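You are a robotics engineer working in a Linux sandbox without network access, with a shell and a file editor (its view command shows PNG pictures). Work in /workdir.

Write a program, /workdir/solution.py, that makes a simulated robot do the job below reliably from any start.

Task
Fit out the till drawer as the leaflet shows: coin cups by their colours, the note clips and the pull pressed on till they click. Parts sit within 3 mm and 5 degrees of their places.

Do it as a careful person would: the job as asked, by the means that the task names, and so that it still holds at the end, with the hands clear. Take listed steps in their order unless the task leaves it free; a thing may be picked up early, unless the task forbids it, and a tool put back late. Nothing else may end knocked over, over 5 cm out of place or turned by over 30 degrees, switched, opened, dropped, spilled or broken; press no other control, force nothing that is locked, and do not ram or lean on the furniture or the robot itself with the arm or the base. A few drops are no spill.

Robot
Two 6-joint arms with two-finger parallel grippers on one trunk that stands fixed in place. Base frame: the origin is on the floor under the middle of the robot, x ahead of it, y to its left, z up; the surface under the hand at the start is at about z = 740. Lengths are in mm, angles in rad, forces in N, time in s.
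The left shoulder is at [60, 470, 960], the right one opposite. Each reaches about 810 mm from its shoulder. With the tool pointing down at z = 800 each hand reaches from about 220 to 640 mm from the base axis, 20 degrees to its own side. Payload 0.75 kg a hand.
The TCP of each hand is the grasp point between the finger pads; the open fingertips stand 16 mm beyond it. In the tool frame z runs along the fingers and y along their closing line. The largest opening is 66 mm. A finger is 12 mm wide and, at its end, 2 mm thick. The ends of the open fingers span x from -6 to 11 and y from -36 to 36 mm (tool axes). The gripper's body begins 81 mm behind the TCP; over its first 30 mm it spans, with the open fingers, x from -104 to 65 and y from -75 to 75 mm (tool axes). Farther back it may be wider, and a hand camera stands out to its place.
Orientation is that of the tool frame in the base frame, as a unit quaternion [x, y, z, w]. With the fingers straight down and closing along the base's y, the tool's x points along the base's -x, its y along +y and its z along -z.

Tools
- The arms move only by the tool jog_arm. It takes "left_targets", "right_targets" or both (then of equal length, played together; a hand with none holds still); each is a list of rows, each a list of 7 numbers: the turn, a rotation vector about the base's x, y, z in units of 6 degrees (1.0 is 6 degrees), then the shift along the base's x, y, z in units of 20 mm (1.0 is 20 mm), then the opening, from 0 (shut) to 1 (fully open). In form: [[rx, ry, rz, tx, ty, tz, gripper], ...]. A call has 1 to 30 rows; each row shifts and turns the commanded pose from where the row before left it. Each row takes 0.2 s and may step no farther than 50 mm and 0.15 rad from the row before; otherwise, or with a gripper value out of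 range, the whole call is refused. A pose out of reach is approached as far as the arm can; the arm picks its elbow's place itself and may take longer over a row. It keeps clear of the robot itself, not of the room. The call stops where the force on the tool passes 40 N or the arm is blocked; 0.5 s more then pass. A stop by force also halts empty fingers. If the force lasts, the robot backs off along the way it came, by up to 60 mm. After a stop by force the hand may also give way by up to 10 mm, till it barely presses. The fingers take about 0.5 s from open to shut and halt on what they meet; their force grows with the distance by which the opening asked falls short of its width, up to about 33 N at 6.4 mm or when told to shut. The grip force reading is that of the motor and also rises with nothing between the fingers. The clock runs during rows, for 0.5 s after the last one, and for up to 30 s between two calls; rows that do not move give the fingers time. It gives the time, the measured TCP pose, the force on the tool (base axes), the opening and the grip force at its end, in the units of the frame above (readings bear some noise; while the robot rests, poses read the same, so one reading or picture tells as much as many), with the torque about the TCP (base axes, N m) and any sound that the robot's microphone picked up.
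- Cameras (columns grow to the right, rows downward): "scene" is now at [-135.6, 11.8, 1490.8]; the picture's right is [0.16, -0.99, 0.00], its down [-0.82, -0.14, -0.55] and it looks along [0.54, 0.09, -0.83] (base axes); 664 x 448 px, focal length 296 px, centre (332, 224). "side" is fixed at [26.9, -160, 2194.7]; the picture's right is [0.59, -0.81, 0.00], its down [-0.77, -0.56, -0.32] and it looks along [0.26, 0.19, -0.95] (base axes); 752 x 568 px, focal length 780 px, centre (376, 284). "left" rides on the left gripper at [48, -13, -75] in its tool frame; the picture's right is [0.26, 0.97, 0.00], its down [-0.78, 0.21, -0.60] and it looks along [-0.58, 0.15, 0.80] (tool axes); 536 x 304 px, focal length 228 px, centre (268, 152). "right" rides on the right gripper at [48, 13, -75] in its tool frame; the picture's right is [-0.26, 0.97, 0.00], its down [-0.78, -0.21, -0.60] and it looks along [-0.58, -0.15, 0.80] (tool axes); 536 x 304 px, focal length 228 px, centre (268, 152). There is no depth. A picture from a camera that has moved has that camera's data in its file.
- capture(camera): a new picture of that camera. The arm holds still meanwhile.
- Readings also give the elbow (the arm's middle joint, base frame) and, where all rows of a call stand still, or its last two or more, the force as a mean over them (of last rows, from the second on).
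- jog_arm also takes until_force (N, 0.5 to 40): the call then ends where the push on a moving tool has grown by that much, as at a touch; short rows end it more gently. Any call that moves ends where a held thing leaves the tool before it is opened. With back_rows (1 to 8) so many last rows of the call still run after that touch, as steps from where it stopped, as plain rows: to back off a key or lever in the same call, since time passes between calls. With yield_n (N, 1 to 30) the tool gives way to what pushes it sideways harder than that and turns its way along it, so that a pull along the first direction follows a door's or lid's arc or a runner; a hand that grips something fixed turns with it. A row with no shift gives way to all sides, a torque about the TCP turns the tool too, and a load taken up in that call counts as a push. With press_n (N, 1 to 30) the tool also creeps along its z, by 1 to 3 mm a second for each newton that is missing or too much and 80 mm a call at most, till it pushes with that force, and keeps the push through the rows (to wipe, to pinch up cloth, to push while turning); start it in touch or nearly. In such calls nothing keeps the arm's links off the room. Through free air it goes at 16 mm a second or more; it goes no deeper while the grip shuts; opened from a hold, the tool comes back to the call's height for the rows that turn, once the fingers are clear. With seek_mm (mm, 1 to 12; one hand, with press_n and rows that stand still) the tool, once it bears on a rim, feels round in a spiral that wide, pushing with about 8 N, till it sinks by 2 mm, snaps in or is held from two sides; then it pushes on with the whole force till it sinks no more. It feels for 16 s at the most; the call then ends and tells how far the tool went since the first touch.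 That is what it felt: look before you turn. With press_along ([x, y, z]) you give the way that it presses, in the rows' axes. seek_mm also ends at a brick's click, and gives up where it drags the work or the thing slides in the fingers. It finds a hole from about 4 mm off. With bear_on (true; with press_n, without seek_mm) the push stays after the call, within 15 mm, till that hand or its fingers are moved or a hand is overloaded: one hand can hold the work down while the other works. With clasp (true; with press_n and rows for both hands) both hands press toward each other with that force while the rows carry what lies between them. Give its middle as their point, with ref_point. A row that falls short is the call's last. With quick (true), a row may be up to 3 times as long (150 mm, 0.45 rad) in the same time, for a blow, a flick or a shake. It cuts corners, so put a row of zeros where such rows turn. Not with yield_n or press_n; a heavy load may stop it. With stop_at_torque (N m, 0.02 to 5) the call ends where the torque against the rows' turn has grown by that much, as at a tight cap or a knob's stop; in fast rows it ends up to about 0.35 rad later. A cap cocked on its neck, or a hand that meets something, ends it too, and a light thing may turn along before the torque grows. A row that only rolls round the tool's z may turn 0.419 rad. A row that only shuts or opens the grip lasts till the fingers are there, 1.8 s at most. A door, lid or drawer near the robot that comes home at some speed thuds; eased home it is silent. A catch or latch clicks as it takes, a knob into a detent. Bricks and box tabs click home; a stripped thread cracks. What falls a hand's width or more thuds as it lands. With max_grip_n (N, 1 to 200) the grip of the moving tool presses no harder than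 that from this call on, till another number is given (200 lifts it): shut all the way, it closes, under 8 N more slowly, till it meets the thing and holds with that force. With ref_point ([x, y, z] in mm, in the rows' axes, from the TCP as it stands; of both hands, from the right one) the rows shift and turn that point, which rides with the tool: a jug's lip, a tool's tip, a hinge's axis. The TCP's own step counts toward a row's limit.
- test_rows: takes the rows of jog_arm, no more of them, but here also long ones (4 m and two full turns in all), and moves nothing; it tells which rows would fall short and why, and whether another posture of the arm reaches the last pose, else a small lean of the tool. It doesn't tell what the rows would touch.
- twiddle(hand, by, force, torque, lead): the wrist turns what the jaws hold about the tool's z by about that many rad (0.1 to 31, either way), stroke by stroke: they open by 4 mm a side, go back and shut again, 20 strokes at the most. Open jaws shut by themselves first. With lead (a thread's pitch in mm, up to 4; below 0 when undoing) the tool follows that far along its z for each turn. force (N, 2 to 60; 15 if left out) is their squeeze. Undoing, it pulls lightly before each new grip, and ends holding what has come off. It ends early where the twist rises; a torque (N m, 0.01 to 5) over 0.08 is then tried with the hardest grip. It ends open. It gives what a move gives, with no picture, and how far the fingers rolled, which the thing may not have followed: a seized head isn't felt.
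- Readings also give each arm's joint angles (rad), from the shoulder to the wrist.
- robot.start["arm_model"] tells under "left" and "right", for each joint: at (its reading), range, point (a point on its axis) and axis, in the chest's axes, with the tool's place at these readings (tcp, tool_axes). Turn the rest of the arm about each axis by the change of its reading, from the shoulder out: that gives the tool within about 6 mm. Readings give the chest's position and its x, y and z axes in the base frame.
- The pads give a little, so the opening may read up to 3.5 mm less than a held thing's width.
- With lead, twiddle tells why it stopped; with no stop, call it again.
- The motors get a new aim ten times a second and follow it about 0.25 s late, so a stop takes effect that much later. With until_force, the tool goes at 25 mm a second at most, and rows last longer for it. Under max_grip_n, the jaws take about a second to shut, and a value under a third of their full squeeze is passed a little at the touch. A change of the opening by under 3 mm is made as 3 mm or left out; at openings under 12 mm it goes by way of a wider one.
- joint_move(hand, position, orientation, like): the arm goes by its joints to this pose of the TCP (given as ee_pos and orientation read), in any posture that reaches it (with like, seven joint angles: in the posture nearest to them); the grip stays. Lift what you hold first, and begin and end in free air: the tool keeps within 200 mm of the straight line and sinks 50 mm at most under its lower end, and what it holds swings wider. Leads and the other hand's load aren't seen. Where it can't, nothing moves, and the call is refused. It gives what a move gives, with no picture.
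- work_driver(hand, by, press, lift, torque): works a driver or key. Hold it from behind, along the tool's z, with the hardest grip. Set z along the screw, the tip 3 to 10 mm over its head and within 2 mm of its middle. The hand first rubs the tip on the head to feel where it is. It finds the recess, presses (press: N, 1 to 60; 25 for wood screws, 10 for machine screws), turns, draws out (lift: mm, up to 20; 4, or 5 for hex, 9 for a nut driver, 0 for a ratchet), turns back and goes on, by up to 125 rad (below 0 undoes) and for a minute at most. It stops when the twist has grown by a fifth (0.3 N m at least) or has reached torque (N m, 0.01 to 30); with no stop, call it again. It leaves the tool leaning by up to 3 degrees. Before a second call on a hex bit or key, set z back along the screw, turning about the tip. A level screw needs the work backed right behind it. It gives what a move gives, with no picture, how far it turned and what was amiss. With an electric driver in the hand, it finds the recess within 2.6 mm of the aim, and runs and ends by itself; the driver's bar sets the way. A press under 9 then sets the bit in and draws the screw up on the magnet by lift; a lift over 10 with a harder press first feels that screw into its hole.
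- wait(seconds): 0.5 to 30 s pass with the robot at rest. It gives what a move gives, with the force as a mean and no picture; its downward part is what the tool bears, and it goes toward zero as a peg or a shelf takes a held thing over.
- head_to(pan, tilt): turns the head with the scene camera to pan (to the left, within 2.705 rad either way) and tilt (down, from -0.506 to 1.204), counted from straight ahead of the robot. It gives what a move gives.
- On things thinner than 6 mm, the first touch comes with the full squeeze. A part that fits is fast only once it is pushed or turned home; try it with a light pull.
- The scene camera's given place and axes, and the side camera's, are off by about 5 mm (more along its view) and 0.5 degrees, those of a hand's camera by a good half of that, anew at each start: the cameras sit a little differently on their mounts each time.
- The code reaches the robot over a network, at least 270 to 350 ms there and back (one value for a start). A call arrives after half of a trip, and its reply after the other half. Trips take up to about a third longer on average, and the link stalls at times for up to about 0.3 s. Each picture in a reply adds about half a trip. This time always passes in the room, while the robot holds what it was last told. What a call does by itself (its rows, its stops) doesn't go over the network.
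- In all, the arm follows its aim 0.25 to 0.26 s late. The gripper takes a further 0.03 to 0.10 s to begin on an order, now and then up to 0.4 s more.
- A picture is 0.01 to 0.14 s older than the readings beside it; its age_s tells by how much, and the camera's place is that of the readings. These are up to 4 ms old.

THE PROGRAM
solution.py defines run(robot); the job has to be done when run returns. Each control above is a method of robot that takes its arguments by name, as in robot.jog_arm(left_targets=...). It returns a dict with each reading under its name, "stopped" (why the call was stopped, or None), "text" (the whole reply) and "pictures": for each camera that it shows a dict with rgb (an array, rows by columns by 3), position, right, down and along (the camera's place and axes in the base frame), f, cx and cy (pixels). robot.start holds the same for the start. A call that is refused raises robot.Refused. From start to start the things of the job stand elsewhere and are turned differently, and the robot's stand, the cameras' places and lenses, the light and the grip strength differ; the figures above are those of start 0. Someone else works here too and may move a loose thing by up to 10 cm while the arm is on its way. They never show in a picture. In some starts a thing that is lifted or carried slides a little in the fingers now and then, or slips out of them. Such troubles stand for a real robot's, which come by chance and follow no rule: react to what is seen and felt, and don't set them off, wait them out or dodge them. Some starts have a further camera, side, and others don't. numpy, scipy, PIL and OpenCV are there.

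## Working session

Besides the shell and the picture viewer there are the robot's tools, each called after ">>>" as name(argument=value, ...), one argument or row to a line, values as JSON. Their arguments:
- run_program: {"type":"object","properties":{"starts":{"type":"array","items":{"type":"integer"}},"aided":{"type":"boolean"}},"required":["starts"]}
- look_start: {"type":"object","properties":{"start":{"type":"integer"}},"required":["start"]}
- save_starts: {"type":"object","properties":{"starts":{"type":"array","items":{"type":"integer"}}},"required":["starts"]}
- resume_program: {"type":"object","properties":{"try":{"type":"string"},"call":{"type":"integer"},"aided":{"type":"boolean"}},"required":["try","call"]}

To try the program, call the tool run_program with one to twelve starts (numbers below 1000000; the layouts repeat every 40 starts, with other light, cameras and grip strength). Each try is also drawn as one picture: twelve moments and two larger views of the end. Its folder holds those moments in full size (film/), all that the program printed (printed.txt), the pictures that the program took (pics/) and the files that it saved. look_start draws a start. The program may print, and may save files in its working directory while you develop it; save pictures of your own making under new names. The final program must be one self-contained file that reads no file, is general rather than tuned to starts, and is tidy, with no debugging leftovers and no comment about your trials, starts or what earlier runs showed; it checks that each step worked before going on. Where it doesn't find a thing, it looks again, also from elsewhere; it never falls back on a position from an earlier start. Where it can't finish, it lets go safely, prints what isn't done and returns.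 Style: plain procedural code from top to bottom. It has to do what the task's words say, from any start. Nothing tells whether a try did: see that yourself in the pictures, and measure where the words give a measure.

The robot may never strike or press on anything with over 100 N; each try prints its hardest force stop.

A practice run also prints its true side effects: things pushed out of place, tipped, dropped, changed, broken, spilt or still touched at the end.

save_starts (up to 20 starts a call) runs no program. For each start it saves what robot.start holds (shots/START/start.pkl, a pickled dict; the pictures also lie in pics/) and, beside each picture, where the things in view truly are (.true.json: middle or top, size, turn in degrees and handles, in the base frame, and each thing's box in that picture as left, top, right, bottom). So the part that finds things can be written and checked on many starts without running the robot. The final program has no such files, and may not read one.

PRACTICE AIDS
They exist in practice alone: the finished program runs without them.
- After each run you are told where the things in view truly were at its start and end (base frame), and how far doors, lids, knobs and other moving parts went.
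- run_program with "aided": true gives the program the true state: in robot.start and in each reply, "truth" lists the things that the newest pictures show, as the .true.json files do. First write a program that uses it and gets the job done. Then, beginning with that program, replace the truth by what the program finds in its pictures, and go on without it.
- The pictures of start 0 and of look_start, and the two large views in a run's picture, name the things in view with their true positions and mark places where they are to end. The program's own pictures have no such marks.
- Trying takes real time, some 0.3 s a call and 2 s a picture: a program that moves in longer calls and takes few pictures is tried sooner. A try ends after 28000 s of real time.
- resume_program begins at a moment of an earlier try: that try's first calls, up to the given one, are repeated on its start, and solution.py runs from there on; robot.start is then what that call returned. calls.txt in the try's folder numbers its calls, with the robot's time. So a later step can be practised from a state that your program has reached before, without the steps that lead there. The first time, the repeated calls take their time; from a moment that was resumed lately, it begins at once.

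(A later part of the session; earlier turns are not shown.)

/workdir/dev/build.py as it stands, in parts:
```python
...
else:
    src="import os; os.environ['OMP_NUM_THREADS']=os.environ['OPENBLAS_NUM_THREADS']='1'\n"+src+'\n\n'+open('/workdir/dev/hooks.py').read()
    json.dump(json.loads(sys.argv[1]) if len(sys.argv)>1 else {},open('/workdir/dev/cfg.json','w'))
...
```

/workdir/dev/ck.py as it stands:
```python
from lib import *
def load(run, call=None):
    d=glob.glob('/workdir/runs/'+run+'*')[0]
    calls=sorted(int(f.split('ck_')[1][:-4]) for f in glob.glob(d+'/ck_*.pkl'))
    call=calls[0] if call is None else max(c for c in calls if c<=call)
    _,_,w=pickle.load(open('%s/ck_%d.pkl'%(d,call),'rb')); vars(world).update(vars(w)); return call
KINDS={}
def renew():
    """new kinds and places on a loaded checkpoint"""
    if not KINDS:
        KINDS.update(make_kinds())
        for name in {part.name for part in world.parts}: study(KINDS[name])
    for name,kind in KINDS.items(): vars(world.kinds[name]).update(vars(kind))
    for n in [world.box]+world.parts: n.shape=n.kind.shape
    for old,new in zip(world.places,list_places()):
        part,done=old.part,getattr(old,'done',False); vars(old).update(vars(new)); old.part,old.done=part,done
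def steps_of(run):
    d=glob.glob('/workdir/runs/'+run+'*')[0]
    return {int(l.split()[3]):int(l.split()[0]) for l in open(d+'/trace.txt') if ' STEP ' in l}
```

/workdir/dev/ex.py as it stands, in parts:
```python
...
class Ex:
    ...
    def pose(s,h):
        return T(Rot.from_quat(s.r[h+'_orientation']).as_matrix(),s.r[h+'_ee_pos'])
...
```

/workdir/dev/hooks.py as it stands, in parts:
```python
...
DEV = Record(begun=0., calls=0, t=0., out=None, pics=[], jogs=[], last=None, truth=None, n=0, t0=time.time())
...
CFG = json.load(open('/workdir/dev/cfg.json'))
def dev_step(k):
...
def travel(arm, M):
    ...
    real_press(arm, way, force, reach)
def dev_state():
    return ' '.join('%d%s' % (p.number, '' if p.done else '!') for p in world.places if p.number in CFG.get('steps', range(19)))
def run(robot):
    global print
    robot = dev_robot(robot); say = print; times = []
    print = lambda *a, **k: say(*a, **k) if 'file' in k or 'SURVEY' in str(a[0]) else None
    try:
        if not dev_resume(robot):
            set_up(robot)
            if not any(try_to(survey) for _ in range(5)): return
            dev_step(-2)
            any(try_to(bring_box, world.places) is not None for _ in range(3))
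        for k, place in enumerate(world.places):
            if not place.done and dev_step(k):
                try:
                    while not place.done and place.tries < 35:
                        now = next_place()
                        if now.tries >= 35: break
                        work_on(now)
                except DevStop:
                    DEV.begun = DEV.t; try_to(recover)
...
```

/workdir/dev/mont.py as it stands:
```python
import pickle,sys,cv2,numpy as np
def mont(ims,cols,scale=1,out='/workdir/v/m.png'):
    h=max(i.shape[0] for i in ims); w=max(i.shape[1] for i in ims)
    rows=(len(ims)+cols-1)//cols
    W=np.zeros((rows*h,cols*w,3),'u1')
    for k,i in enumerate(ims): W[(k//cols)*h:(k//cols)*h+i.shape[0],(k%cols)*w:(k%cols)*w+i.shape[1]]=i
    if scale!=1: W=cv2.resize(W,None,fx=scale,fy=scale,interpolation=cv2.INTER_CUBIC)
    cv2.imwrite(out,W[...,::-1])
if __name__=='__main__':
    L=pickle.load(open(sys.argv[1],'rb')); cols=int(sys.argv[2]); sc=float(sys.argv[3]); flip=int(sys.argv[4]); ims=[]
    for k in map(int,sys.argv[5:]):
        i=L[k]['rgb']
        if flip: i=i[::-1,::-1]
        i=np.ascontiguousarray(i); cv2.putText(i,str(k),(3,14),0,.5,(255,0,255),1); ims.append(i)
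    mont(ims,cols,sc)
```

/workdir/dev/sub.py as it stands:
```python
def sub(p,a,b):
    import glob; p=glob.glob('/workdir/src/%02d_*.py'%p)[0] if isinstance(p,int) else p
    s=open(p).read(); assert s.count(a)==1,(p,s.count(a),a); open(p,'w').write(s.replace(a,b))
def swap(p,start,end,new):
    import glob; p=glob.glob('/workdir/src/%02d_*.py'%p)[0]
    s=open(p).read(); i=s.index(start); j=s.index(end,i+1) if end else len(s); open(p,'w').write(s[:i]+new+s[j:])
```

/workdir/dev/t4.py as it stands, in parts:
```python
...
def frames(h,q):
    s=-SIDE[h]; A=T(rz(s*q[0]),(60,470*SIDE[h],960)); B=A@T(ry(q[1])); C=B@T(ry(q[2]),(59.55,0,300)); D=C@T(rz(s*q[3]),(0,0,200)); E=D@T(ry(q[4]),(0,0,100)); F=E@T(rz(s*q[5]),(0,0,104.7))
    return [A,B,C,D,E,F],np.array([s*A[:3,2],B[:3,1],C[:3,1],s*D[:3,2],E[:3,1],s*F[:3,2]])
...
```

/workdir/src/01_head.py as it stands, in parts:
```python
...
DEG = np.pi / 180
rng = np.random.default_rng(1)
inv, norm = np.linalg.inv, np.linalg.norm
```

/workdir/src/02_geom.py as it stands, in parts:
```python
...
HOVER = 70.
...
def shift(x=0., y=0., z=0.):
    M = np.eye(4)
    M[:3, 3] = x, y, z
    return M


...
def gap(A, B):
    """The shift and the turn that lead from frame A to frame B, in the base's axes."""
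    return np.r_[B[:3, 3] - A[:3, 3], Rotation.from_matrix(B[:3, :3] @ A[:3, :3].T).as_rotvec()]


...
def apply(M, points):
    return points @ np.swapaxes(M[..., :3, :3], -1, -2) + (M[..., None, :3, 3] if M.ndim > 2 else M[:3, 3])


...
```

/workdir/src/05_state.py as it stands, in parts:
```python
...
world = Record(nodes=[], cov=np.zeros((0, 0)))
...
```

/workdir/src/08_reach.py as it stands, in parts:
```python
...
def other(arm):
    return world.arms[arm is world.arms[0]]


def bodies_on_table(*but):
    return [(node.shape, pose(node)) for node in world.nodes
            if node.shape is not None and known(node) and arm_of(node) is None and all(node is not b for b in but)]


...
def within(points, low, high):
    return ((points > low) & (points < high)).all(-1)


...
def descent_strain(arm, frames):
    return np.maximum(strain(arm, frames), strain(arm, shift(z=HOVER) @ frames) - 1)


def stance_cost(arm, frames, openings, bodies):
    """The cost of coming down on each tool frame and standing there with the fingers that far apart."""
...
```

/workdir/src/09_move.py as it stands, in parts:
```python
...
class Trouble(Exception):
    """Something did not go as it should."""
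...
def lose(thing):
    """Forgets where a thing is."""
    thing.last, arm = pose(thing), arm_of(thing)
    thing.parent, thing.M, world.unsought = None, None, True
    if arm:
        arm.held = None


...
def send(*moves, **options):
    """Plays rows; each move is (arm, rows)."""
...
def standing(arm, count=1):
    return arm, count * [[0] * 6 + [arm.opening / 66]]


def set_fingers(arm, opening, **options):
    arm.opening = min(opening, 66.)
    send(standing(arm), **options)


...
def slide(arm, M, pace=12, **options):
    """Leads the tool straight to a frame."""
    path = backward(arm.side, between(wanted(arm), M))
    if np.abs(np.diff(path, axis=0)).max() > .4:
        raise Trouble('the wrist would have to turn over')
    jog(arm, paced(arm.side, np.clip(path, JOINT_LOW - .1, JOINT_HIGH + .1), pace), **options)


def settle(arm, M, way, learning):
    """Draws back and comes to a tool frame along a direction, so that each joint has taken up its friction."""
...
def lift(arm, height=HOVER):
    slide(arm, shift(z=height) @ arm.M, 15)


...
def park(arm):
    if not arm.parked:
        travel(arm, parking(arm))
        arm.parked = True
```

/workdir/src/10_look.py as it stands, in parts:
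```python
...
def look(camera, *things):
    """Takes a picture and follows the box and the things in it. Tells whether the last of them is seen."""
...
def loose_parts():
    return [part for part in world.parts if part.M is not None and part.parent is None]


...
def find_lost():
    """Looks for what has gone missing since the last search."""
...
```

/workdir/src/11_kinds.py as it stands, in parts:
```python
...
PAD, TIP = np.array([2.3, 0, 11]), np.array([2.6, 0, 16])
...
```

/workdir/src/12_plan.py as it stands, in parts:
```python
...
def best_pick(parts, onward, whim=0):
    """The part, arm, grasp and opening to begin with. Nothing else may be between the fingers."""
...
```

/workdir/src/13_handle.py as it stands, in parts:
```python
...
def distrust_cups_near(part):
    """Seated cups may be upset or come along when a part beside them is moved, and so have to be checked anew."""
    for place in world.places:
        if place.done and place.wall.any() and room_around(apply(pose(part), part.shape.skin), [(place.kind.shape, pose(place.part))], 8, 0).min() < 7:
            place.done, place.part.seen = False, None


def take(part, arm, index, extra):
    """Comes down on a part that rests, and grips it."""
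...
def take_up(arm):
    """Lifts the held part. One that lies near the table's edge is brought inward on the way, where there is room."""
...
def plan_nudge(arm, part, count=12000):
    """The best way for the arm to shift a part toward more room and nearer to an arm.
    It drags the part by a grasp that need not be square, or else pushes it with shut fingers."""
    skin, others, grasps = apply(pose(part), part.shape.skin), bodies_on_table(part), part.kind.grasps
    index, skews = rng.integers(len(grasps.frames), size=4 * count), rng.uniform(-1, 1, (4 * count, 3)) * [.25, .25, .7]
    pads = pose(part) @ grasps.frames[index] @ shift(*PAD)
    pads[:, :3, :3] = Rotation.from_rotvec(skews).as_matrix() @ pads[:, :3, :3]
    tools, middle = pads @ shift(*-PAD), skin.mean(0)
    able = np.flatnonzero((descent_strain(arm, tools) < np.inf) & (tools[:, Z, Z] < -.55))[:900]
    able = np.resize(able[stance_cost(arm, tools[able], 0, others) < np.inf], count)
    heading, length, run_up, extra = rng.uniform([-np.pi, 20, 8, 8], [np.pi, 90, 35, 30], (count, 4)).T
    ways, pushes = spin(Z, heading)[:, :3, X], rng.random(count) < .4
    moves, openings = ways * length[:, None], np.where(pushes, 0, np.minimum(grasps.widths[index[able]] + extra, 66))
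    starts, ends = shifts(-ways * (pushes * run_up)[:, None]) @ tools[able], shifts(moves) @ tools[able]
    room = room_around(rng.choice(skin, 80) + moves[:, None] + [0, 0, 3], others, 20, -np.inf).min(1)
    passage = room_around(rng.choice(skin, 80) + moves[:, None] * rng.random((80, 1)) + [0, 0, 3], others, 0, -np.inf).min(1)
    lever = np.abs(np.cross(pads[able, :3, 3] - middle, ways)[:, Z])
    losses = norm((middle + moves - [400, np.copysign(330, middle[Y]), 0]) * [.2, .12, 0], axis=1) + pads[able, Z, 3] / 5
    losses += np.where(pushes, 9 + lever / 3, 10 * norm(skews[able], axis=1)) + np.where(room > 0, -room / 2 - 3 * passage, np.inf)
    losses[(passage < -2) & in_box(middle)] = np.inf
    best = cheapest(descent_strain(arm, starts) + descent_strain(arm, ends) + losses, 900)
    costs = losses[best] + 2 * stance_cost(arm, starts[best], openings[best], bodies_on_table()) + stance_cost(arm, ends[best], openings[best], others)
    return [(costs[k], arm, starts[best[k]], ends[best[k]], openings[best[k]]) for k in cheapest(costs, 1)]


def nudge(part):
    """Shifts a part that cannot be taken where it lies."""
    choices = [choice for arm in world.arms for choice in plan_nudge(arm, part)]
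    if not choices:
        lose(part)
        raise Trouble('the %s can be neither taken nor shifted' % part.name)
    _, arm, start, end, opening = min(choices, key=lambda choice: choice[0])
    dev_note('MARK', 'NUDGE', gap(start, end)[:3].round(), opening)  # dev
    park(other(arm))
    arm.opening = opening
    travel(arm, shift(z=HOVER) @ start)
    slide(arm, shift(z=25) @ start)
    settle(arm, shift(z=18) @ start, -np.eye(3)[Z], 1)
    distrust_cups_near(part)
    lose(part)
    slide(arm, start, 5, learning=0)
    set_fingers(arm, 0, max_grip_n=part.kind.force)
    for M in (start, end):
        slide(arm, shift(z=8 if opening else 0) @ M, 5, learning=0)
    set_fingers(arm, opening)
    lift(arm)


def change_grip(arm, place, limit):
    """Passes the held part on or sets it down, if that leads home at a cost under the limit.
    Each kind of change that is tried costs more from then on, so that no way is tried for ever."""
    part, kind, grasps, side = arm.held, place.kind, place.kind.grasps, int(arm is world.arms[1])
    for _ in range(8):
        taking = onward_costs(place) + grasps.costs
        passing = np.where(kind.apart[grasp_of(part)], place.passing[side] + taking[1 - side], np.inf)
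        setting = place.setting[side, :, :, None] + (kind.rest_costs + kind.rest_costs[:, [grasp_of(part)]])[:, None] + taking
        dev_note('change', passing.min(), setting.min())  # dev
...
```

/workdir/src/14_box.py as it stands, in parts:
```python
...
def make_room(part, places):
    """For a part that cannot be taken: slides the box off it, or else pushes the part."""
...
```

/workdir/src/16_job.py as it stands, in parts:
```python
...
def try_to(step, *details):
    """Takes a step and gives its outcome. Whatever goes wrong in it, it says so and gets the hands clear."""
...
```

View /workdir/v/m.png

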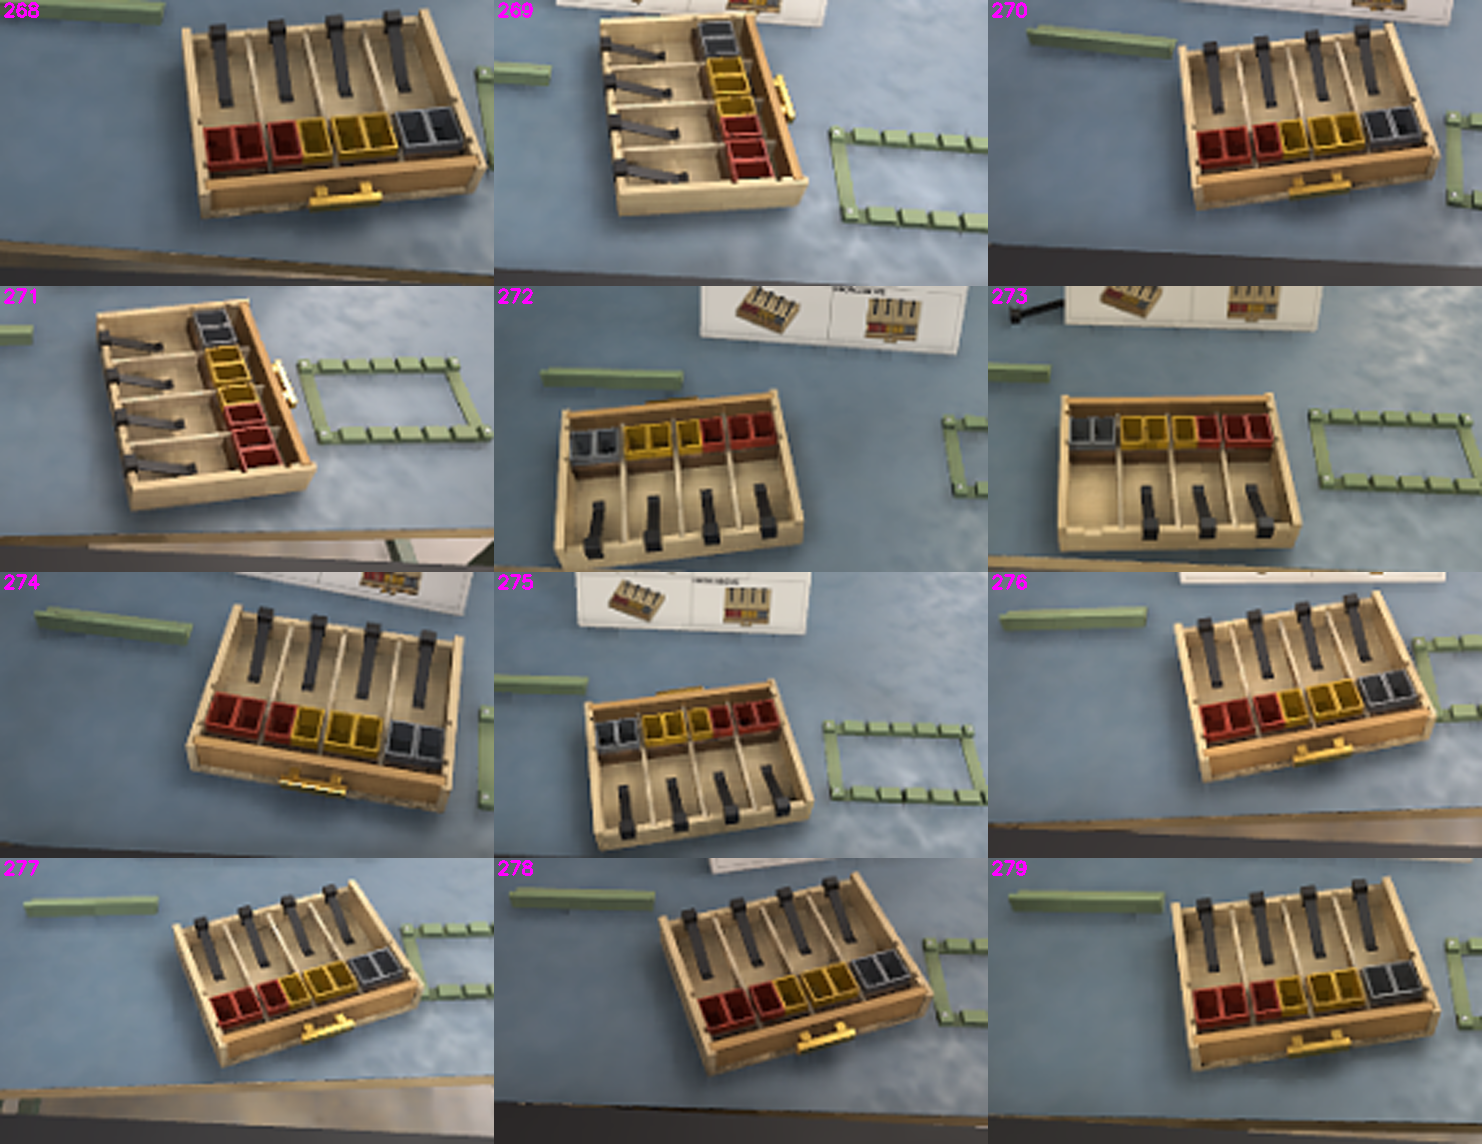

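```bash
cd /workdir && cat src/11_kinds.py | head -80; sed -n 48,54p src/04_shapes.py; grep -n "^[A-Z_, ]* = " src/02_geom.py src/04_shapes.py src/05_state.py | cut -c1-200; grep -n "def finger_shape" -A10 src/04_shapes.py
```

```text
# ---------------------------------------------------------------- the kinds of things, and how a hand can hold them

PAD, TIP = np.array([2.3, 0, 11]), np.array([2.6, 0, 16])
PASSING, SETTING_DOWN, HOPELESS, RUN_UP = 6., 6., 40., 27.


def grasps_on(shape, sites):
    """All ways to pinch a shape. A site is (point between the pads, closing direction, width, cost)."""
    rows = []
    for point, across, width, cost in sites:
        base = shift(*point)
        base[:3, :3] = Rotation.align_vectors([across], [[0, 1, 0]])[0].as_matrix()
        rows += [(base @ spin(Y, lean) @ spin(Z, turn) @ shift(*-PAD), width, cost)
                 for lean in np.arange(0, 360, 15) * DEG for turn in (0, np.pi)]
    frames, widths, costs = map(np.array, zip(*rows))
    clear = np.all([hand_room(arm, frames, widths + 2, [(shape, np.eye(4))], 2, -np.inf) > .5 for arm in world.arms], 0)
    return Record(frames=frames[clear], widths=widths[clear], costs=costs[clear])


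def make_kind(name, shape, sites=(), turns=(np.eye(4),), landings=(), alike=(), unlike=(), **more):
    """turns: the ways it can be set on the table, the usual ones first. landings: more ways in which it may end a fall.
    homes: the frames it can have in its holder. crossing: how high it meets a second edge, and the twists to weave by there.
    Turned by a frame in alike it is the same; by one in unlike it only looks much the same. tumbles: more of those, after a fall."""
    traits = dict(usual=1, plain=True, force=200, holder=None, least=16, sure=.42, fair=.38, faint=.35, push=12, crossing=None,
                  snaps=False, tumbles=(), probing=0, draws=2, yaws=(-np.pi, np.pi),
                  leeway=spread_of((6, 6, .5), (.4, .4, min(8, 300 / shape.radius))))
    return Record(name=name, shape=shape, grasps=grasps_on(shape, sites) if sites else None, unlike=unlike,
                  rests=[resting(shape, turn) for turn in turns], landings=[resting(shape, turn) for turn in landings],
                  alike=np.array([np.eye(4), *alike]), **{**traits, **more})


def make_kinds():
    ex, ey, ez = np.eye(3)
    upright, half = [np.eye(4)], [spin(axis, np.pi) for axis in (X, Y, Z)]
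    flat, aside = ([spin(axis, s * np.pi / 2) for s in (-1, 1)] for axis in (X, Y))

    swing = [(0, .5, 0, 0, 0, 0), (.65, 0, 0, 0, 0, 1 / 160), (.2, 0, 0, 0, 0, 0)]
    sway = [(.45, 0, 0, 0, 0, 0), (0, .5, 0, 0, 0, 0), (0, 0, 0, 0, 0, .003)]

    def board(name, shape, spots, turns, **more):
        _, thick, tall = shape.high - shape.low
        sites = [((x, 0, s * (tall / 2 - 9)), ey, round(thick), (x / 70) ** 2) for x in spots for s in (-1, 1)]
        sites += [((x, s * (5 - thick / 4), 0), ez, tall, 2 + (x / 70) ** 2) for x in spots for s in (-1, 1)]
        homes = np.array([shift(0, y, 4 + tall / 2) @ turn for y in np.arange(-170, 171, 2) for turn in upright + half[2:]])
        pokes = [((x, 0, tall / 2), np.pi / 2) for x in spots]
        return make_kind(name, shape, sites, turns, holder='rack', homes=homes, pokes=pokes, tumbles=flat,
                         leeway=spread_of((5, 5, 2), (1, 1, 2)), **more)

    walls = [((x, 111, 34), ey, 10, 0) for x in (-130, -88, -56, -16, 16, 56, 88, 130)] + [((0, 111, 40), ey, 10, 1)]
    walls += [((x, y, 44), ex, 11, 0) for x in (-146.5, 146.5) for y in (-91, -53, -5, 40, 85)]
    kinds = [make_kind('box', box_shape(), walls, least=60, fair=.47, leeway=spread_of((7, 7, .1), (.03, .03, 2))),
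             make_kind('leaflet', leaflet_shape(), yaws=(-2.1, -1), sure=.35, probing=65, draws=7, leeway=spread_of((10, 10, .5), (.4, .6, 3))),
             make_kind('rack', rack_shape(), sure=.22), make_kind('rail', rail_shape(), sure=.35),
             board('long divider', divider_shape(290, SHORT_SLOTS, 1, 'walnut'), (-96, -48, -18, 18, 48, 96), flat,
                   landings=upright + half[:1], alike=half[2:], unlike=half[:1], usual=0, entry=46, guided=40, push=0),
             board('short divider', divider_shape(208, (-87, -31), -1, 'birch'), (-59, -10, 20, 50, 78), flat,
                   landings=upright + half[:1], unlike=half, usual=0, entry=34, guided=30, crossing=(13, swing)),
             board('front', front_shape(), (-90, -45, 0, 45, 90), upright + flat, unlike=half[2:], entry=46, guided=40)]
    sites = [(np.multiply(point, s), *more) for s in (-1, 1) for point, *more in
             [((0, 0, 14.5), ey, 49, 0), ((0, 0, 13.5), ex, 32, .5), ((12, 0, 0), ey, 49, 2), ((0, 19, 0), ex, 32, 2),
              ((16, 0, 0), ey, 49, 4)]]
    sites += [site for s in (-1, 1) for site in [((14.5 * s, 0, 15), ex, 3, 14), ((0, 23 * s, 15), ey, 3, 14)]]
    pokes = [((0, 23 * s, 20), np.pi / 2) for s in (-1, 1)] + [((14.5 * s, 0, 20), 0) for s in (-1, 1)]
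    tumbles = flat + aside + [turn @ spin(Z, np.pi / 2) for turn in upright + half[:1] + flat + aside]
    kinds += [make_kind(colour + ' cup', cup_shape(colour), sites, upright + [flat[0], aside[0], half[0]], alike=half[2:],
                        unlike=half[:1], tumbles=tumbles, faint=.25, entry=40, guided=37, crossing=(26, sway), pokes=pokes,
                        force=15, push=0, plain=colour != 'grey')
              for colour in ('red', 'yellow', 'grey')]
    sites = [((0, 0, 14.3), ex, 20, 1.5), ((0, 0, 13.3), ey, 16.4, 0), ((0, 0, 16), ey, 16.4, 2),
             ((0, 0, -10.5), ey, 16.4, 4), ((0, 0, 6), ex, 20, 2), ((0, 5, 3), ez, 27, 4)]
    sites += [((0, y, z), across, width, 2) for y, z in [(-36, -8.3), (-60, -18.3)] for across, width in [(ex, 16.2), ((0, -.385, .923), 2.7)]]
    kinds.append(make_kind('note clip', clip_shape(), sites, aside + [spin(X, -12.5 * DEG), spin(X, 155 * DEG)], holder='rail',
                           homes=np.array([shift(x, 0, 27.3) @ turn for x in np.arange(-100, 101, 2) for turn in upright + half[2:]]),
                           landings=flat[:1], usual=2, plain=False, entry=10.5, guided=7.5, crossing=(7, sway),
                           pokes=[((0, 0, 16.5), yaw) for yaw in (0, np.pi / 2)], push=28, snaps=True))
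    sites = [((x, -10, z), ey, 10, abs(x) / 10) for x in (-7, 0, 7) for z in (-6, 6)]
    sites += [((x, -7, 0), ez, 15.6, 2 + abs(x) / 20) for x in (-30, 0, 30)] + [((x, 4.5, 0), ex, 12, 3) for x in (-24, 24)]
    kinds.append(make_kind('pull', pull_shape(), sites, upright + flat[1:], alike=half[1:2], entry=8, guided=6, push=0, snaps=True))
    return {kind.name: kind for kind in kinds}

def clip_shape():
    """Origin between the jaws' roots; the tongue points to -y."""
    bends = [(-8.2, 3.3), (-77, -25.4), (-89.3, -21.8)]
    tongue = [prism([(y, z + t) for y, z in bends[k:k + 2] for t in (-1.45, 1.45)], X, -8.1, 8.1) for k in (0, 1)]
    return solid([block(-10, 10, -8.2, 8.2, 0, 16.5)] + [block(-10, 10, 5.4 * s, 8.2 * s, -10.5, 0) for s in (-1, 1)] + tongue, 'black')


src/02_geom.py:3:LINKS = [((0, 0, 0), Z), ((0, 0, 0), Y), ((59.55, 0, 300), Y), ((0, 0, 300), Z), ((0, 0, 0), Y), ((0, 0, 0), Z)]
src/02_geom.py:4:WRIST_TO_TCP = 199.7
src/02_geom.py:5:HOVER = 70.
src/02_geom.py:6:JOINT_LOW = np.array([-3.0, -1.75, 0.45, -2.6, 0.25, -2.98])
src/02_geom.py:7:JOINT_HIGH = np.array([3.0, 1.2, 3.0, 2.6, 2.12, 2.98])
src/02_geom.py:11:    M = np.eye(4)
src/02_geom.py:17:    M = np.tile(np.eye(4), (len(steps), 1, 1))
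src/02_geom.py:24:    M = np.zeros(np.shape(angle) + (4, 4)) + np.eye(4)
src/02_geom.py:33:    M = shift(*twist[:3])
src/02_geom.py:48:    R = M[:3, :3]
src/02_geom.py:91:    W = spin(Y, -lift - bend - crank) @ spin(Z, -heading) @ M
src/04_shapes.py:3:TABLE, FLOOR, PLATFORM, PLATFORM_TOP = 740., 8., 160., 835.
src/04_shapes.py:4:FRONT_SLOT, LONG_SLOTS, SHORT_SLOTS, NOTCHES = -105., (-81., -25.), (-72., 0., 72.), (-108., -36., 36., 108.)
src/04_shapes.py:5:RIM = np.array([(-152., -116, 0), (152, -116, 0), (152, 116, 0), (-152, 116, 0)])
src/05_state.py:35:    M = pose(thing)
src/05_state.py:49:    J = np.zeros((6, len(world.cov)))
src/05_state.py:61:    J = adjoint(inv(pose(thing))) @ (sway(thing) - sway(viewer))
src/05_state.py:82:    M = shift(*shot['position'])
79:def finger_shape(side):
80-    """In the tool frame, with the hand shut."""
81-    root = prism([(-22.4, -39.7), (18.8, -39.7), (26.5, -47), (29, -52), (27, -58), (19, -63), (-19, -63), (-25, -55)], Y, 5.6, 23)
82-    pieces = [taper((16, -2.3, 7.6, 0, 1), (-39.7, -22.4, 18.8, 5.6, 25.2)), root, block(-19, 19, 7, 25, -81, -63)]
83-    return solid([piece * [1, side, 1] for piece in pieces], 'black', 2.2)
84-
85-
86-def hand_shape(side):
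87-    return solid([block(-24, 24, -75, 75, -112, -81), block(-30, 30, -32, 32, -215, -112),
88-                  block(24, 65, -15 * side - 12, -15 * side + 12, -95, -73),
89-                  prism([(-24, -100), (-66, -100), (-92, -88), (-106, -118), (-70, -140), (-24, -140)], Y, -23, 23)], 'black', 7)
```

```bash
cd /workdir && cat > solution.py <<'E'
def run(robot):
    def show(tag, r): print(tag, r['left_ee_pos'], r['left_orientation'], r['left_width'], r['left_wrist_force'], r.get('heard'))
    show('start', robot.start)
    robot.capture(camera='left'); robot.capture(camera='scene')
    show('shut', robot.jog_arm(left_targets=[[0] * 7], max_grip_n=200))
    robot.capture(camera='left'); robot.capture(camera='scene')
E
```

```text
(no output)
```

>>> resume_program(
  try="059_start273",
  call=1135,
  aided=true,
)

```text
start 273: the program ran to its end; ended at 2381 s after 5 calls; force stops 0; side effects: none; picture: runs/060_start273/film.png
truly, at the start (base frame, mm): till drawer box middle [613.0, -66.0, 767.0], turned 102.0 degrees; long divider middle [539.0, -322.0, 757.0], turned 0.0 degrees; long divider middle [539.0, -360.0, 757.0], turned 0.0 degrees; short divider middle [548.0, -398.0, 757.0], turned 0.0 degrees; short divider middle [539.0, -436.0, 757.0], turned 0.0 degrees; short divider middle [539.0, -474.0, 757.0], turned 0.0 degrees; oak front middle [539.0, -279.0, 767.0], turned -180.0 degrees; coin cup middle [528.0, 287.0, 760.0], turned 122.0 degrees; coin cup middle [427.0, 381.0, 760.0], turned 91.0 degrees; coin cup middle [502.0, 151.0, 760.0], turned -94.0 degrees; coin cup middle [399.0, 192.0, 760.0], turned -78.0 degrees; coin cup middle [513.0, 421.0, 760.0], turned 139.0 degrees; coin cup middle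 [397.0, 288.0, 760.0], turned -58.0 degrees; coin cup middle [405.0, 16.0, 760.0], turned 116.0 degrees; coin cup middle [394.0, 134.0, 760.0], turned -105.0 degrees; brass pull middle [421.0, -71.0, 748.0], turned -99.0 degrees
truly, at the end (base frame, mm): till drawer box middle [474.0, -48.0, 767.0], turned 94.0 degrees; long divider middle [499.0, -46.0, 761.0], turned 94.0 degrees; long divider middle [555.0, -42.0, 761.0], turned 94.0 degrees; short divider middle [464.0, 24.0, 761.0], turned -176.0 degrees; short divider middle [468.0, -48.0, 761.0], turned -176.0 degrees; short divider middle [473.0, -120.0, 761.0], turned -176.0 degrees; oak front middle [579.0, -40.0, 771.0], turned 94.0 degrees; coin cup middle [536.0, -168.0, 768.0], turned -86.0 degrees; coin cup middle [534.0, -136.0, 768.0], turned 94.0 degrees; coin cup middle [531.0, -97.0, 768.0], turned 94.0 degrees; coin cup middle [523.0, 8.0, 768.0], turned 94.0 degrees; coin cup middle [526.0, -25.0, 768.0], turned 94.0 degrees; coin cup middle [528.0, -65.0, 768.0], turned -86.0 degrees; coin cup middle [519.0, 81.0, 768.0], turned 94.0 degrees; coin cup middle [521.0, 48.0, 768.0], turned -86.0 degrees; brass pull middle [478.0, -549.0, 748.0], turned 156.0 degrees
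start [719.4, 228.7, 753.5] [0.193, 0.923, -0.095, 0.32] 40.9 [-10.8, 3.2, 3.4] None
shut [720.8, 228.4, 754.5] [0.193, 0.922, -0.095, 0.321] 0.0 [-11.9, 4.0, 3.2] None
```

```bash
cd /workdir && cp dev/final_v1.py solution.py; ls runs | tail -2; ls runs/060*/pics; cd dev; python3 - <<'E'
from mont import *
import glob,os
ims=[]
for f in sorted(glob.glob('/workdir/runs/060*/pics/*.png'))[-4:]:
    i=cv2.imread(f)[...,::-1].copy()
    if 'scene' in f: i=cv2.resize(i[90:242,190:458],None,fx=2,fy=2,interpolation=cv2.INTER_CUBIC)
    cv2.putText(i,os.path.basename(f),(3,14),0,.5,(255,0,255),1); ims.append(i)
mont(ims,2,1.2)
E
```

```text
059_start279
060_start273
1205_left.json
1205_left.png
1206_scene.json
1206_scene.png
1208_left.json
1208_left.png
1209_scene.json
1209_scene.png
```

View /workdir/v/m.png

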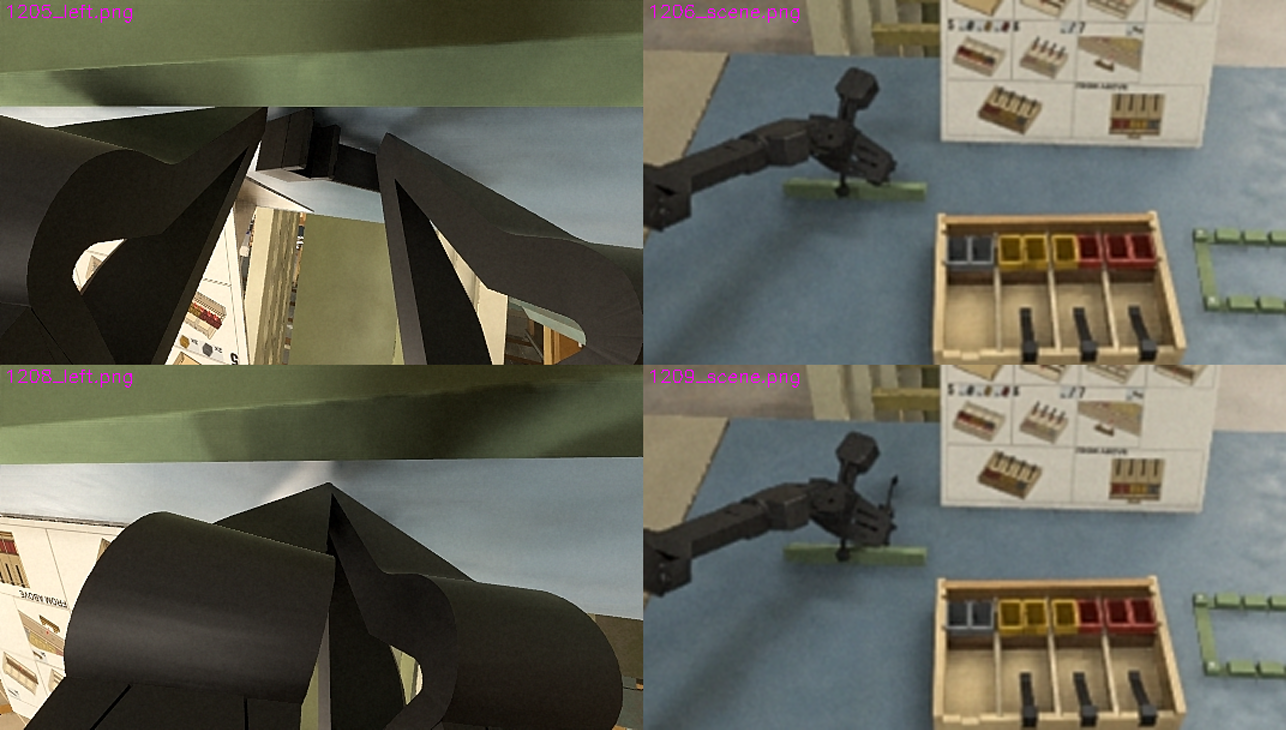

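```bash
cd /workdir/dev && cat sub.py; cat > u3.py <<'E'
from ck import *
load('058_start233',1040)
part=[p for p in loose_parts() if p.name=='note clip'][0]; arm=world.arms[0]
print(pose(part), len(part.shape.skin))
skin, others, grasps = apply(pose(part), part.shape.skin), bodies_on_table(part), part.kind.grasps
for off in (0,7):
    count=12000
    index, skews = rng.integers(len(grasps.frames), size=4 * count), rng.uniform(-1, 1, (4 * count, 3)) * [.25, .25, .7]
    pads = pose(part) @ grasps.frames[index] @ shift(*PAD)
    pads[:, :3, :3] = Rotation.from_rotvec(skews).as_matrix() @ pads[:, :3, :3]
    pads[:, :2, 3] += rng.uniform(-off, off, (4*count, 2))
    tools = pads @ shift(*-PAD)
    able = np.flatnonzero((descent_strain(arm, tools) < np.inf) & (tools[:, Z, Z] < -.55)); print(len(able))
    able=able[:900]
    c=stance_cost(arm, tools[able], np.minimum(grasps.widths[index[able]]+28,66), bodies_on_table()); able=able[c<np.inf]; c=c[c<np.inf]; print(len(able))
    local=apply(inv(tools[able]),skin); inside=within(local,[-3,-25,-15],[8,25,16])
    bite=16-local[...,Z].min(1,initial=16,where=inside)
    for k in np.argsort(-inside.sum(1))[::max(1,len(able)//22)]:
        print(apply(grasps.frames[index[able[k]]],PAD).round(), grasps.widths[index[able[k]]], 'pad',apply(inv(pose(part)),pads[able[k],:3,3]).round(), 'skew',skews[able[k]], 'cost %.1f n %d bite %.1f tilt %.0f'%(c[k],inside[k].sum(),bite[k],np.arccos(-tools[able[k],Z,Z])/DEG))
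E
python3 u3.py
```

```text
def sub(p,a,b):
    import glob; p=glob.glob('/workdir/src/%02d_*.py'%p)[0] if isinstance(p,int) else p
    s=open(p).read(); assert s.count(a)==1,(p,s.count(a),a); open(p,'w').write(s.replace(a,b))
def swap(p,start,end,new):
    import glob; p=glob.glob('/workdir/src/%02d_*.py'%p)[0]
    s=open(p).read(); i=s.index(start); j=s.index(end,i+1) if end else len(s); open(p,'w').write(s[:i]+new+s[j:])
[[  0.01  -0.89   0.46 734.43]
 [  0.01  -0.46  -0.89 209.58]
 [  1.     0.01   0.   750.05]
 [  0.     0.     0.     1.  ]] 145
85
6
[  0.   0. -10.] 16.4 pad [  0.   0. -10.] skew [0.17 0.23 0.65] cost 4.9 n 7 bite 14.4 tilt 44
[  0.   0. -10.] 16.4 pad [  0.   0. -11.] skew [0.05 0.05 0.62] cost 5.3 n 7 bite 14.6 tilt 41
[  0.   0. -10.] 16.4 pad [  0.   0. -11.] skew [-0.05  0.01  0.55] cost 6.1 n 7 bite 13.8 tilt 47
[  0.   0. -10.] 16.4 pad [  0.   0. -11.] skew [-0.06  0.07  0.57] cost 6.9 n 6 bite 13.8 tilt 45
[  0.   0. -10.] 16.4 pad [  0.   0. -10.] skew [0.2  0.21 0.46] cost 7.0 n 6 bite 13.8 tilt 44
[  0.   0. -10.] 16.4 pad [  0.   0. -11.] skew [-0.11 -0.16  0.54] cost 6.6 n 6 bite 14.5 tilt 41
109
7
[  0.   0. -10.] 16.4 pad [-0.  0. -4.] skew [0.18 0.2  0.54] cost 6.4 n 15 bite 18.1 tilt 45
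[  0.   0. -10.] 16.4 pad [-0.  0. -7.] skew [-0.22 -0.16  0.54] cost 5.6 n 12 bite 15.9 tilt 45
[  0.   0. -10.] 16.4 pad [-0.  1. -4.] skew [0.02 0.03 0.66] cost 5.4 n 12 bite 17.3 tilt 43
[  0.   0. -10.] 16.4 pad [  0.  -2. -12.] skew [-0.14 -0.16  0.57] cost 5.9 n 7 bite 14.5 tilt 42
[  0.   0. -10.] 16.4 pad [  0.  -1. -15.] skew [-0.12 -0.15  0.64] cost 4.8 n 3 bite 8.6 tilt 41
[  0.   0. -10.] 16.4 pad [ -0.   7. -10.] skew [-0.07  0.05  0.61] cost 5.8 n 2 bite 7.9 tilt 46
[  0.   0. -10.] 16.4 pad [ -0.   4. -14.] skew [-0.19 -0.06  0.67] cost 7.6 n 2 bite 7.2 tilt 40
```

```bash
cd /workdir/dev && python3 - <<'E'
from sub import *
sub(13,"""    index, skews = rng.integers(len(grasps.frames), size=4 * count), rng.uniform(-1, 1, (4 * count, 3)) * [.25, .25, .7]
    pads = pose(part) @ grasps.frames[index] @ shift(*PAD)
    pads[:, :3, :3] = Rotation.from_rotvec(skews).as_matrix() @ pads[:, :3, :3]
    tools, middle = pads @ shift(*-PAD), skin.mean(0)
    able = np.flatnonzero((descent_strain(arm, tools) < np.inf) & (tools[:, Z, Z] < -.55))[:900]
    able = np.resize(able[stance_cost(arm, tools[able], 0, others) < np.inf], count)
""","""    index = rng.choice(np.flatnonzero((pose(part) @ grasps.frames)[:, Z, Z] < -.4), 4 * count)
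    pads, skews = pose(part) @ grasps.frames[index] @ shift(*PAD), rng.uniform(-1, 1, (4 * count, 3)) * [.25, .25, .7]
    pads[:, :3, 3] += np.cross(pads[:, :3, Y], [0, 0, 1]) * rng.uniform(-8, 8, (4 * count, 1))
    pads[:, :3, :3] = Rotation.from_rotvec(skews).as_matrix() @ pads[:, :3, :3]
    tools, middle = pads @ shift(*-PAD), skin.mean(0)
    able = np.flatnonzero((descent_strain(arm, tools) < np.inf) & (tools[:, Z, Z] < -.55))[:900]
    able = able[stance_cost(arm, tools[able], 0, others) < np.inf]
    bites = within(apply(inv(tools[able]), skin), [-3, -33, -15], [8, 33, 16]).sum(1)
    able, bites = np.resize(able, count), np.resize(bites / bites.max(initial=1), count)
""")
sub(13,"""    losses += np.where(pushes, 9 + lever / 3, 10 * norm(skews[able], axis=1)) + np.where(room > 0, -room / 2 - 3 * passage, np.inf)
""","""    losses += np.where(pushes, 12 + lever / 3, 10 * norm(skews[able], axis=1) + 15 * (1 - bites))
    losses += np.where(room > 0, -room / 2 - 3 * passage, np.inf)
""")
swap(13,"def nudge(part):","def change_grip",'''def nudge(part):
    """Shifts a part that cannot be taken where it lies. The fingers shut gently, or they might flick it away."""
    choices = [choice for arm in world.arms for choice in plan_nudge(arm, part)]
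    if not choices:
        lose(part)
        raise Trouble('the %s can be neither taken nor shifted' % part.name)
    _, arm, start, end, opening = min(choices, key=lambda choice: choice[0])
    dev_note('MARK', 'NUDGE', gap(start, end)[:3].round(), opening, apply(inv(pose(part)) @ start, PAD))  # dev
    park(other(arm))
    arm.opening, spot = opening, inv(pose(part)) @ start
    travel(arm, shift(z=HOVER) @ start)
    look(arm.camera, part)
    start, end = shift(*np.clip(gap(start, pose(part) @ spot)[:2], -6, 6)) @ [start, end]
    slide(arm, shift(z=25) @ start)
    settle(arm, shift(z=18) @ start, -np.eye(3)[Z], 1)
    distrust_cups_near(part)
    lose(part)
    slide(arm, start, 5, learning=0)
    try:
        set_fingers(arm, 0, max_grip_n=5)
        send(standing(arm, 8))
        dev_note('nudge grip', arm.width)  # dev
        for M in (start, end):
            slide(arm, shift(z=8 if opening else 0) @ M, 5, learning=0)
        dev_note('nudge end', arm.width)  # dev
    finally:
        set_fingers(arm, opening, max_grip_n=part.kind.force)
    lift(arm)


''')
s=open('hooks.py').read()
s=s.replace("""            dev_step(-2)
""","""            dev_step(-2)
            if CFG.get('farclip'): return dev_far(times)
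""")
s=s.replace("def dev_state():","""def dev_far(times):
    kind = world.kinds['note clip']; onward = np.tile(kind.rest_costs.min(0), (2, 1))
    def step():
        find_lost()
        part = max((p for p in loose_parts() if p.kind is kind), key=lambda p: pose(p)[X, 3]); M = pose(part)
        tag = '(%.0f,%.0f,%.0f)' % (M[0, 3], M[1, 3], np.arctan2(-M[1, 1], -M[0, 1]) / DEG)
        if part.misses > 2:
            times.append('N' + tag); return make_room(part, world.places[14:])
        _, arm, index, extra = best_pick([part], onward)
        if take(part, arm, index, extra):
            take_up(arm); times.append('TAKEN%s %.0f' % (tag, DEV.t)); return True
    any(try_to(step) for _ in range(12))
def dev_state():""")
open('hooks.py','w').write(s)
E
cat > u4.py <<'E'
from ck import *
def dev_note(*a): pass
for call in (1040, steps_of('058_start233')[-2]):
    load('058_start233',call)
    part=max([p for p in loose_parts() if p.name=='note clip'],key=lambda p:pose(p)[0,3])
    for _ in range(4):
        t=time.time()
        for arm in world.arms:
            for c,a,s,e,o in plan_nudge(arm,part):
                print(call,a.name,'%.1f'%c,apply(inv(pose(part))@s,PAD),gap(s,e)[:3],round(o),(inv(pose(part))@s)[:3,Y],'%.1fs'%(time.time()-t))
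for part in loose_parts():
    t=time.time(); print(part.name,[(a.name,round(c,1),round(o),gap(s,e)[:2].round()) for arm in world.arms for c,a,s,e,o in plan_nudge(arm,part)],'%.1fs'%(time.time()-t))
E
python3 u4.py
```

```text
1040 left 239.8 [-0.01  0.   -6.22] [-1.   72.38  0.  ] 46 [-0.03 -0.77 -0.64] 3.4s
1040 left 239.9 [-0.01 -0.   -8.15] [ 2.98 88.51  0.  ] 35 [-0.03 -0.84 -0.54] 3.4s
1040 left 238.3 [ 0.05 -2.48  3.  ] [ 4.23 73.99  0.  ] 35 [-0.1  -0.61 -0.78] 3.5s
1040 left 237.3 [-0.02 -0.   -2.87] [-4.12 33.03  0.  ] 33 [-0.03 -0.82 -0.57] 3.3s
63 left 243.6 [-0.    0.   -9.25] [-4.39 21.3   0.  ] 43 [ 0.02 -0.8  -0.6 ] 3.6s
63 left 248.7 [-0.04 19.92 10.68] [21.52 32.46  0.  ] 0 [-0.09 -0.63 -0.77] 3.7s
63 left 247.0 [  0.     0.   -11.54] [-2.94 21.8   0.  ] 42 [ 0.04 -0.77 -0.64] 3.5s
63 left 242.3 [-0.    0.   -2.75] [-8.02 30.59  0.  ] 34 [ 0.   -0.79 -0.62] 3.6s
long divider [('right', np.float64(184.1), 18, array([-26.,   8.]))] 5.9s
long divider [('right', np.float64(204.1), 30, array([  1., -22.]))] 5.5s
short divider [('right', np.float64(182.1), 14, array([-72., -38.]))] 5.9s
short divider [('right', np.float64(193.8), 16, array([-60.,   3.]))] 6.1s
short divider [('right', np.float64(189.6), 20, array([-32., -74.]))] 5.7s
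front [('right', np.float64(182.8), 34, array([-29.,  35.]))] 4.8s
red cup [('left', np.float64(161.1), 66, array([-53.,   7.]))] 4.8s
red cup [('left', np.float64(166.4), 66, array([-31.,  61.]))] 5.0s
red cup [('left', np.float64(149.9), 66, array([-12., -22.]))] 4.8s
yellow cup [('left', np.float64(162.6), 66, array([-65.,  41.]))] 4.8s
yellow cup [('left', np.float64(157.9), 66, array([-4., 27.])), ('right', np.float64(183.5), 66, array([-32.,  17.]))] 5.7s
yellow cup [('left', np.float64(146.8), 66, array([-11.,  30.]))] 4.9s
grey cup [('left', np.float64(169.6), 66, array([-70.,  28.])), ('right', np.float64(177.2), 66, array([-39.,   6.]))] 6.1s
grey cup [('left', np.float64(177.6), 66, array([-4., 42.])), ('right', np.float64(180.3), 66, array([-28.,  47.]))] 6.2s
note clip [('left', np.float64(191.8), 31, array([-71., -47.]))] 5.0s
note clip [('left', np.float64(193.9), 11, array([-68.,  23.]))] 5.4s
note clip [] 5.4s
note clip [('left', np.float64(192.8), 29, array([-67.,  49.]))] 4.8s
pull [('left', np.float64(182.5), 23, array([-49., -66.])), ('right', np.float64(175.2), 36, array([-11., -77.]))] 6.4s
```

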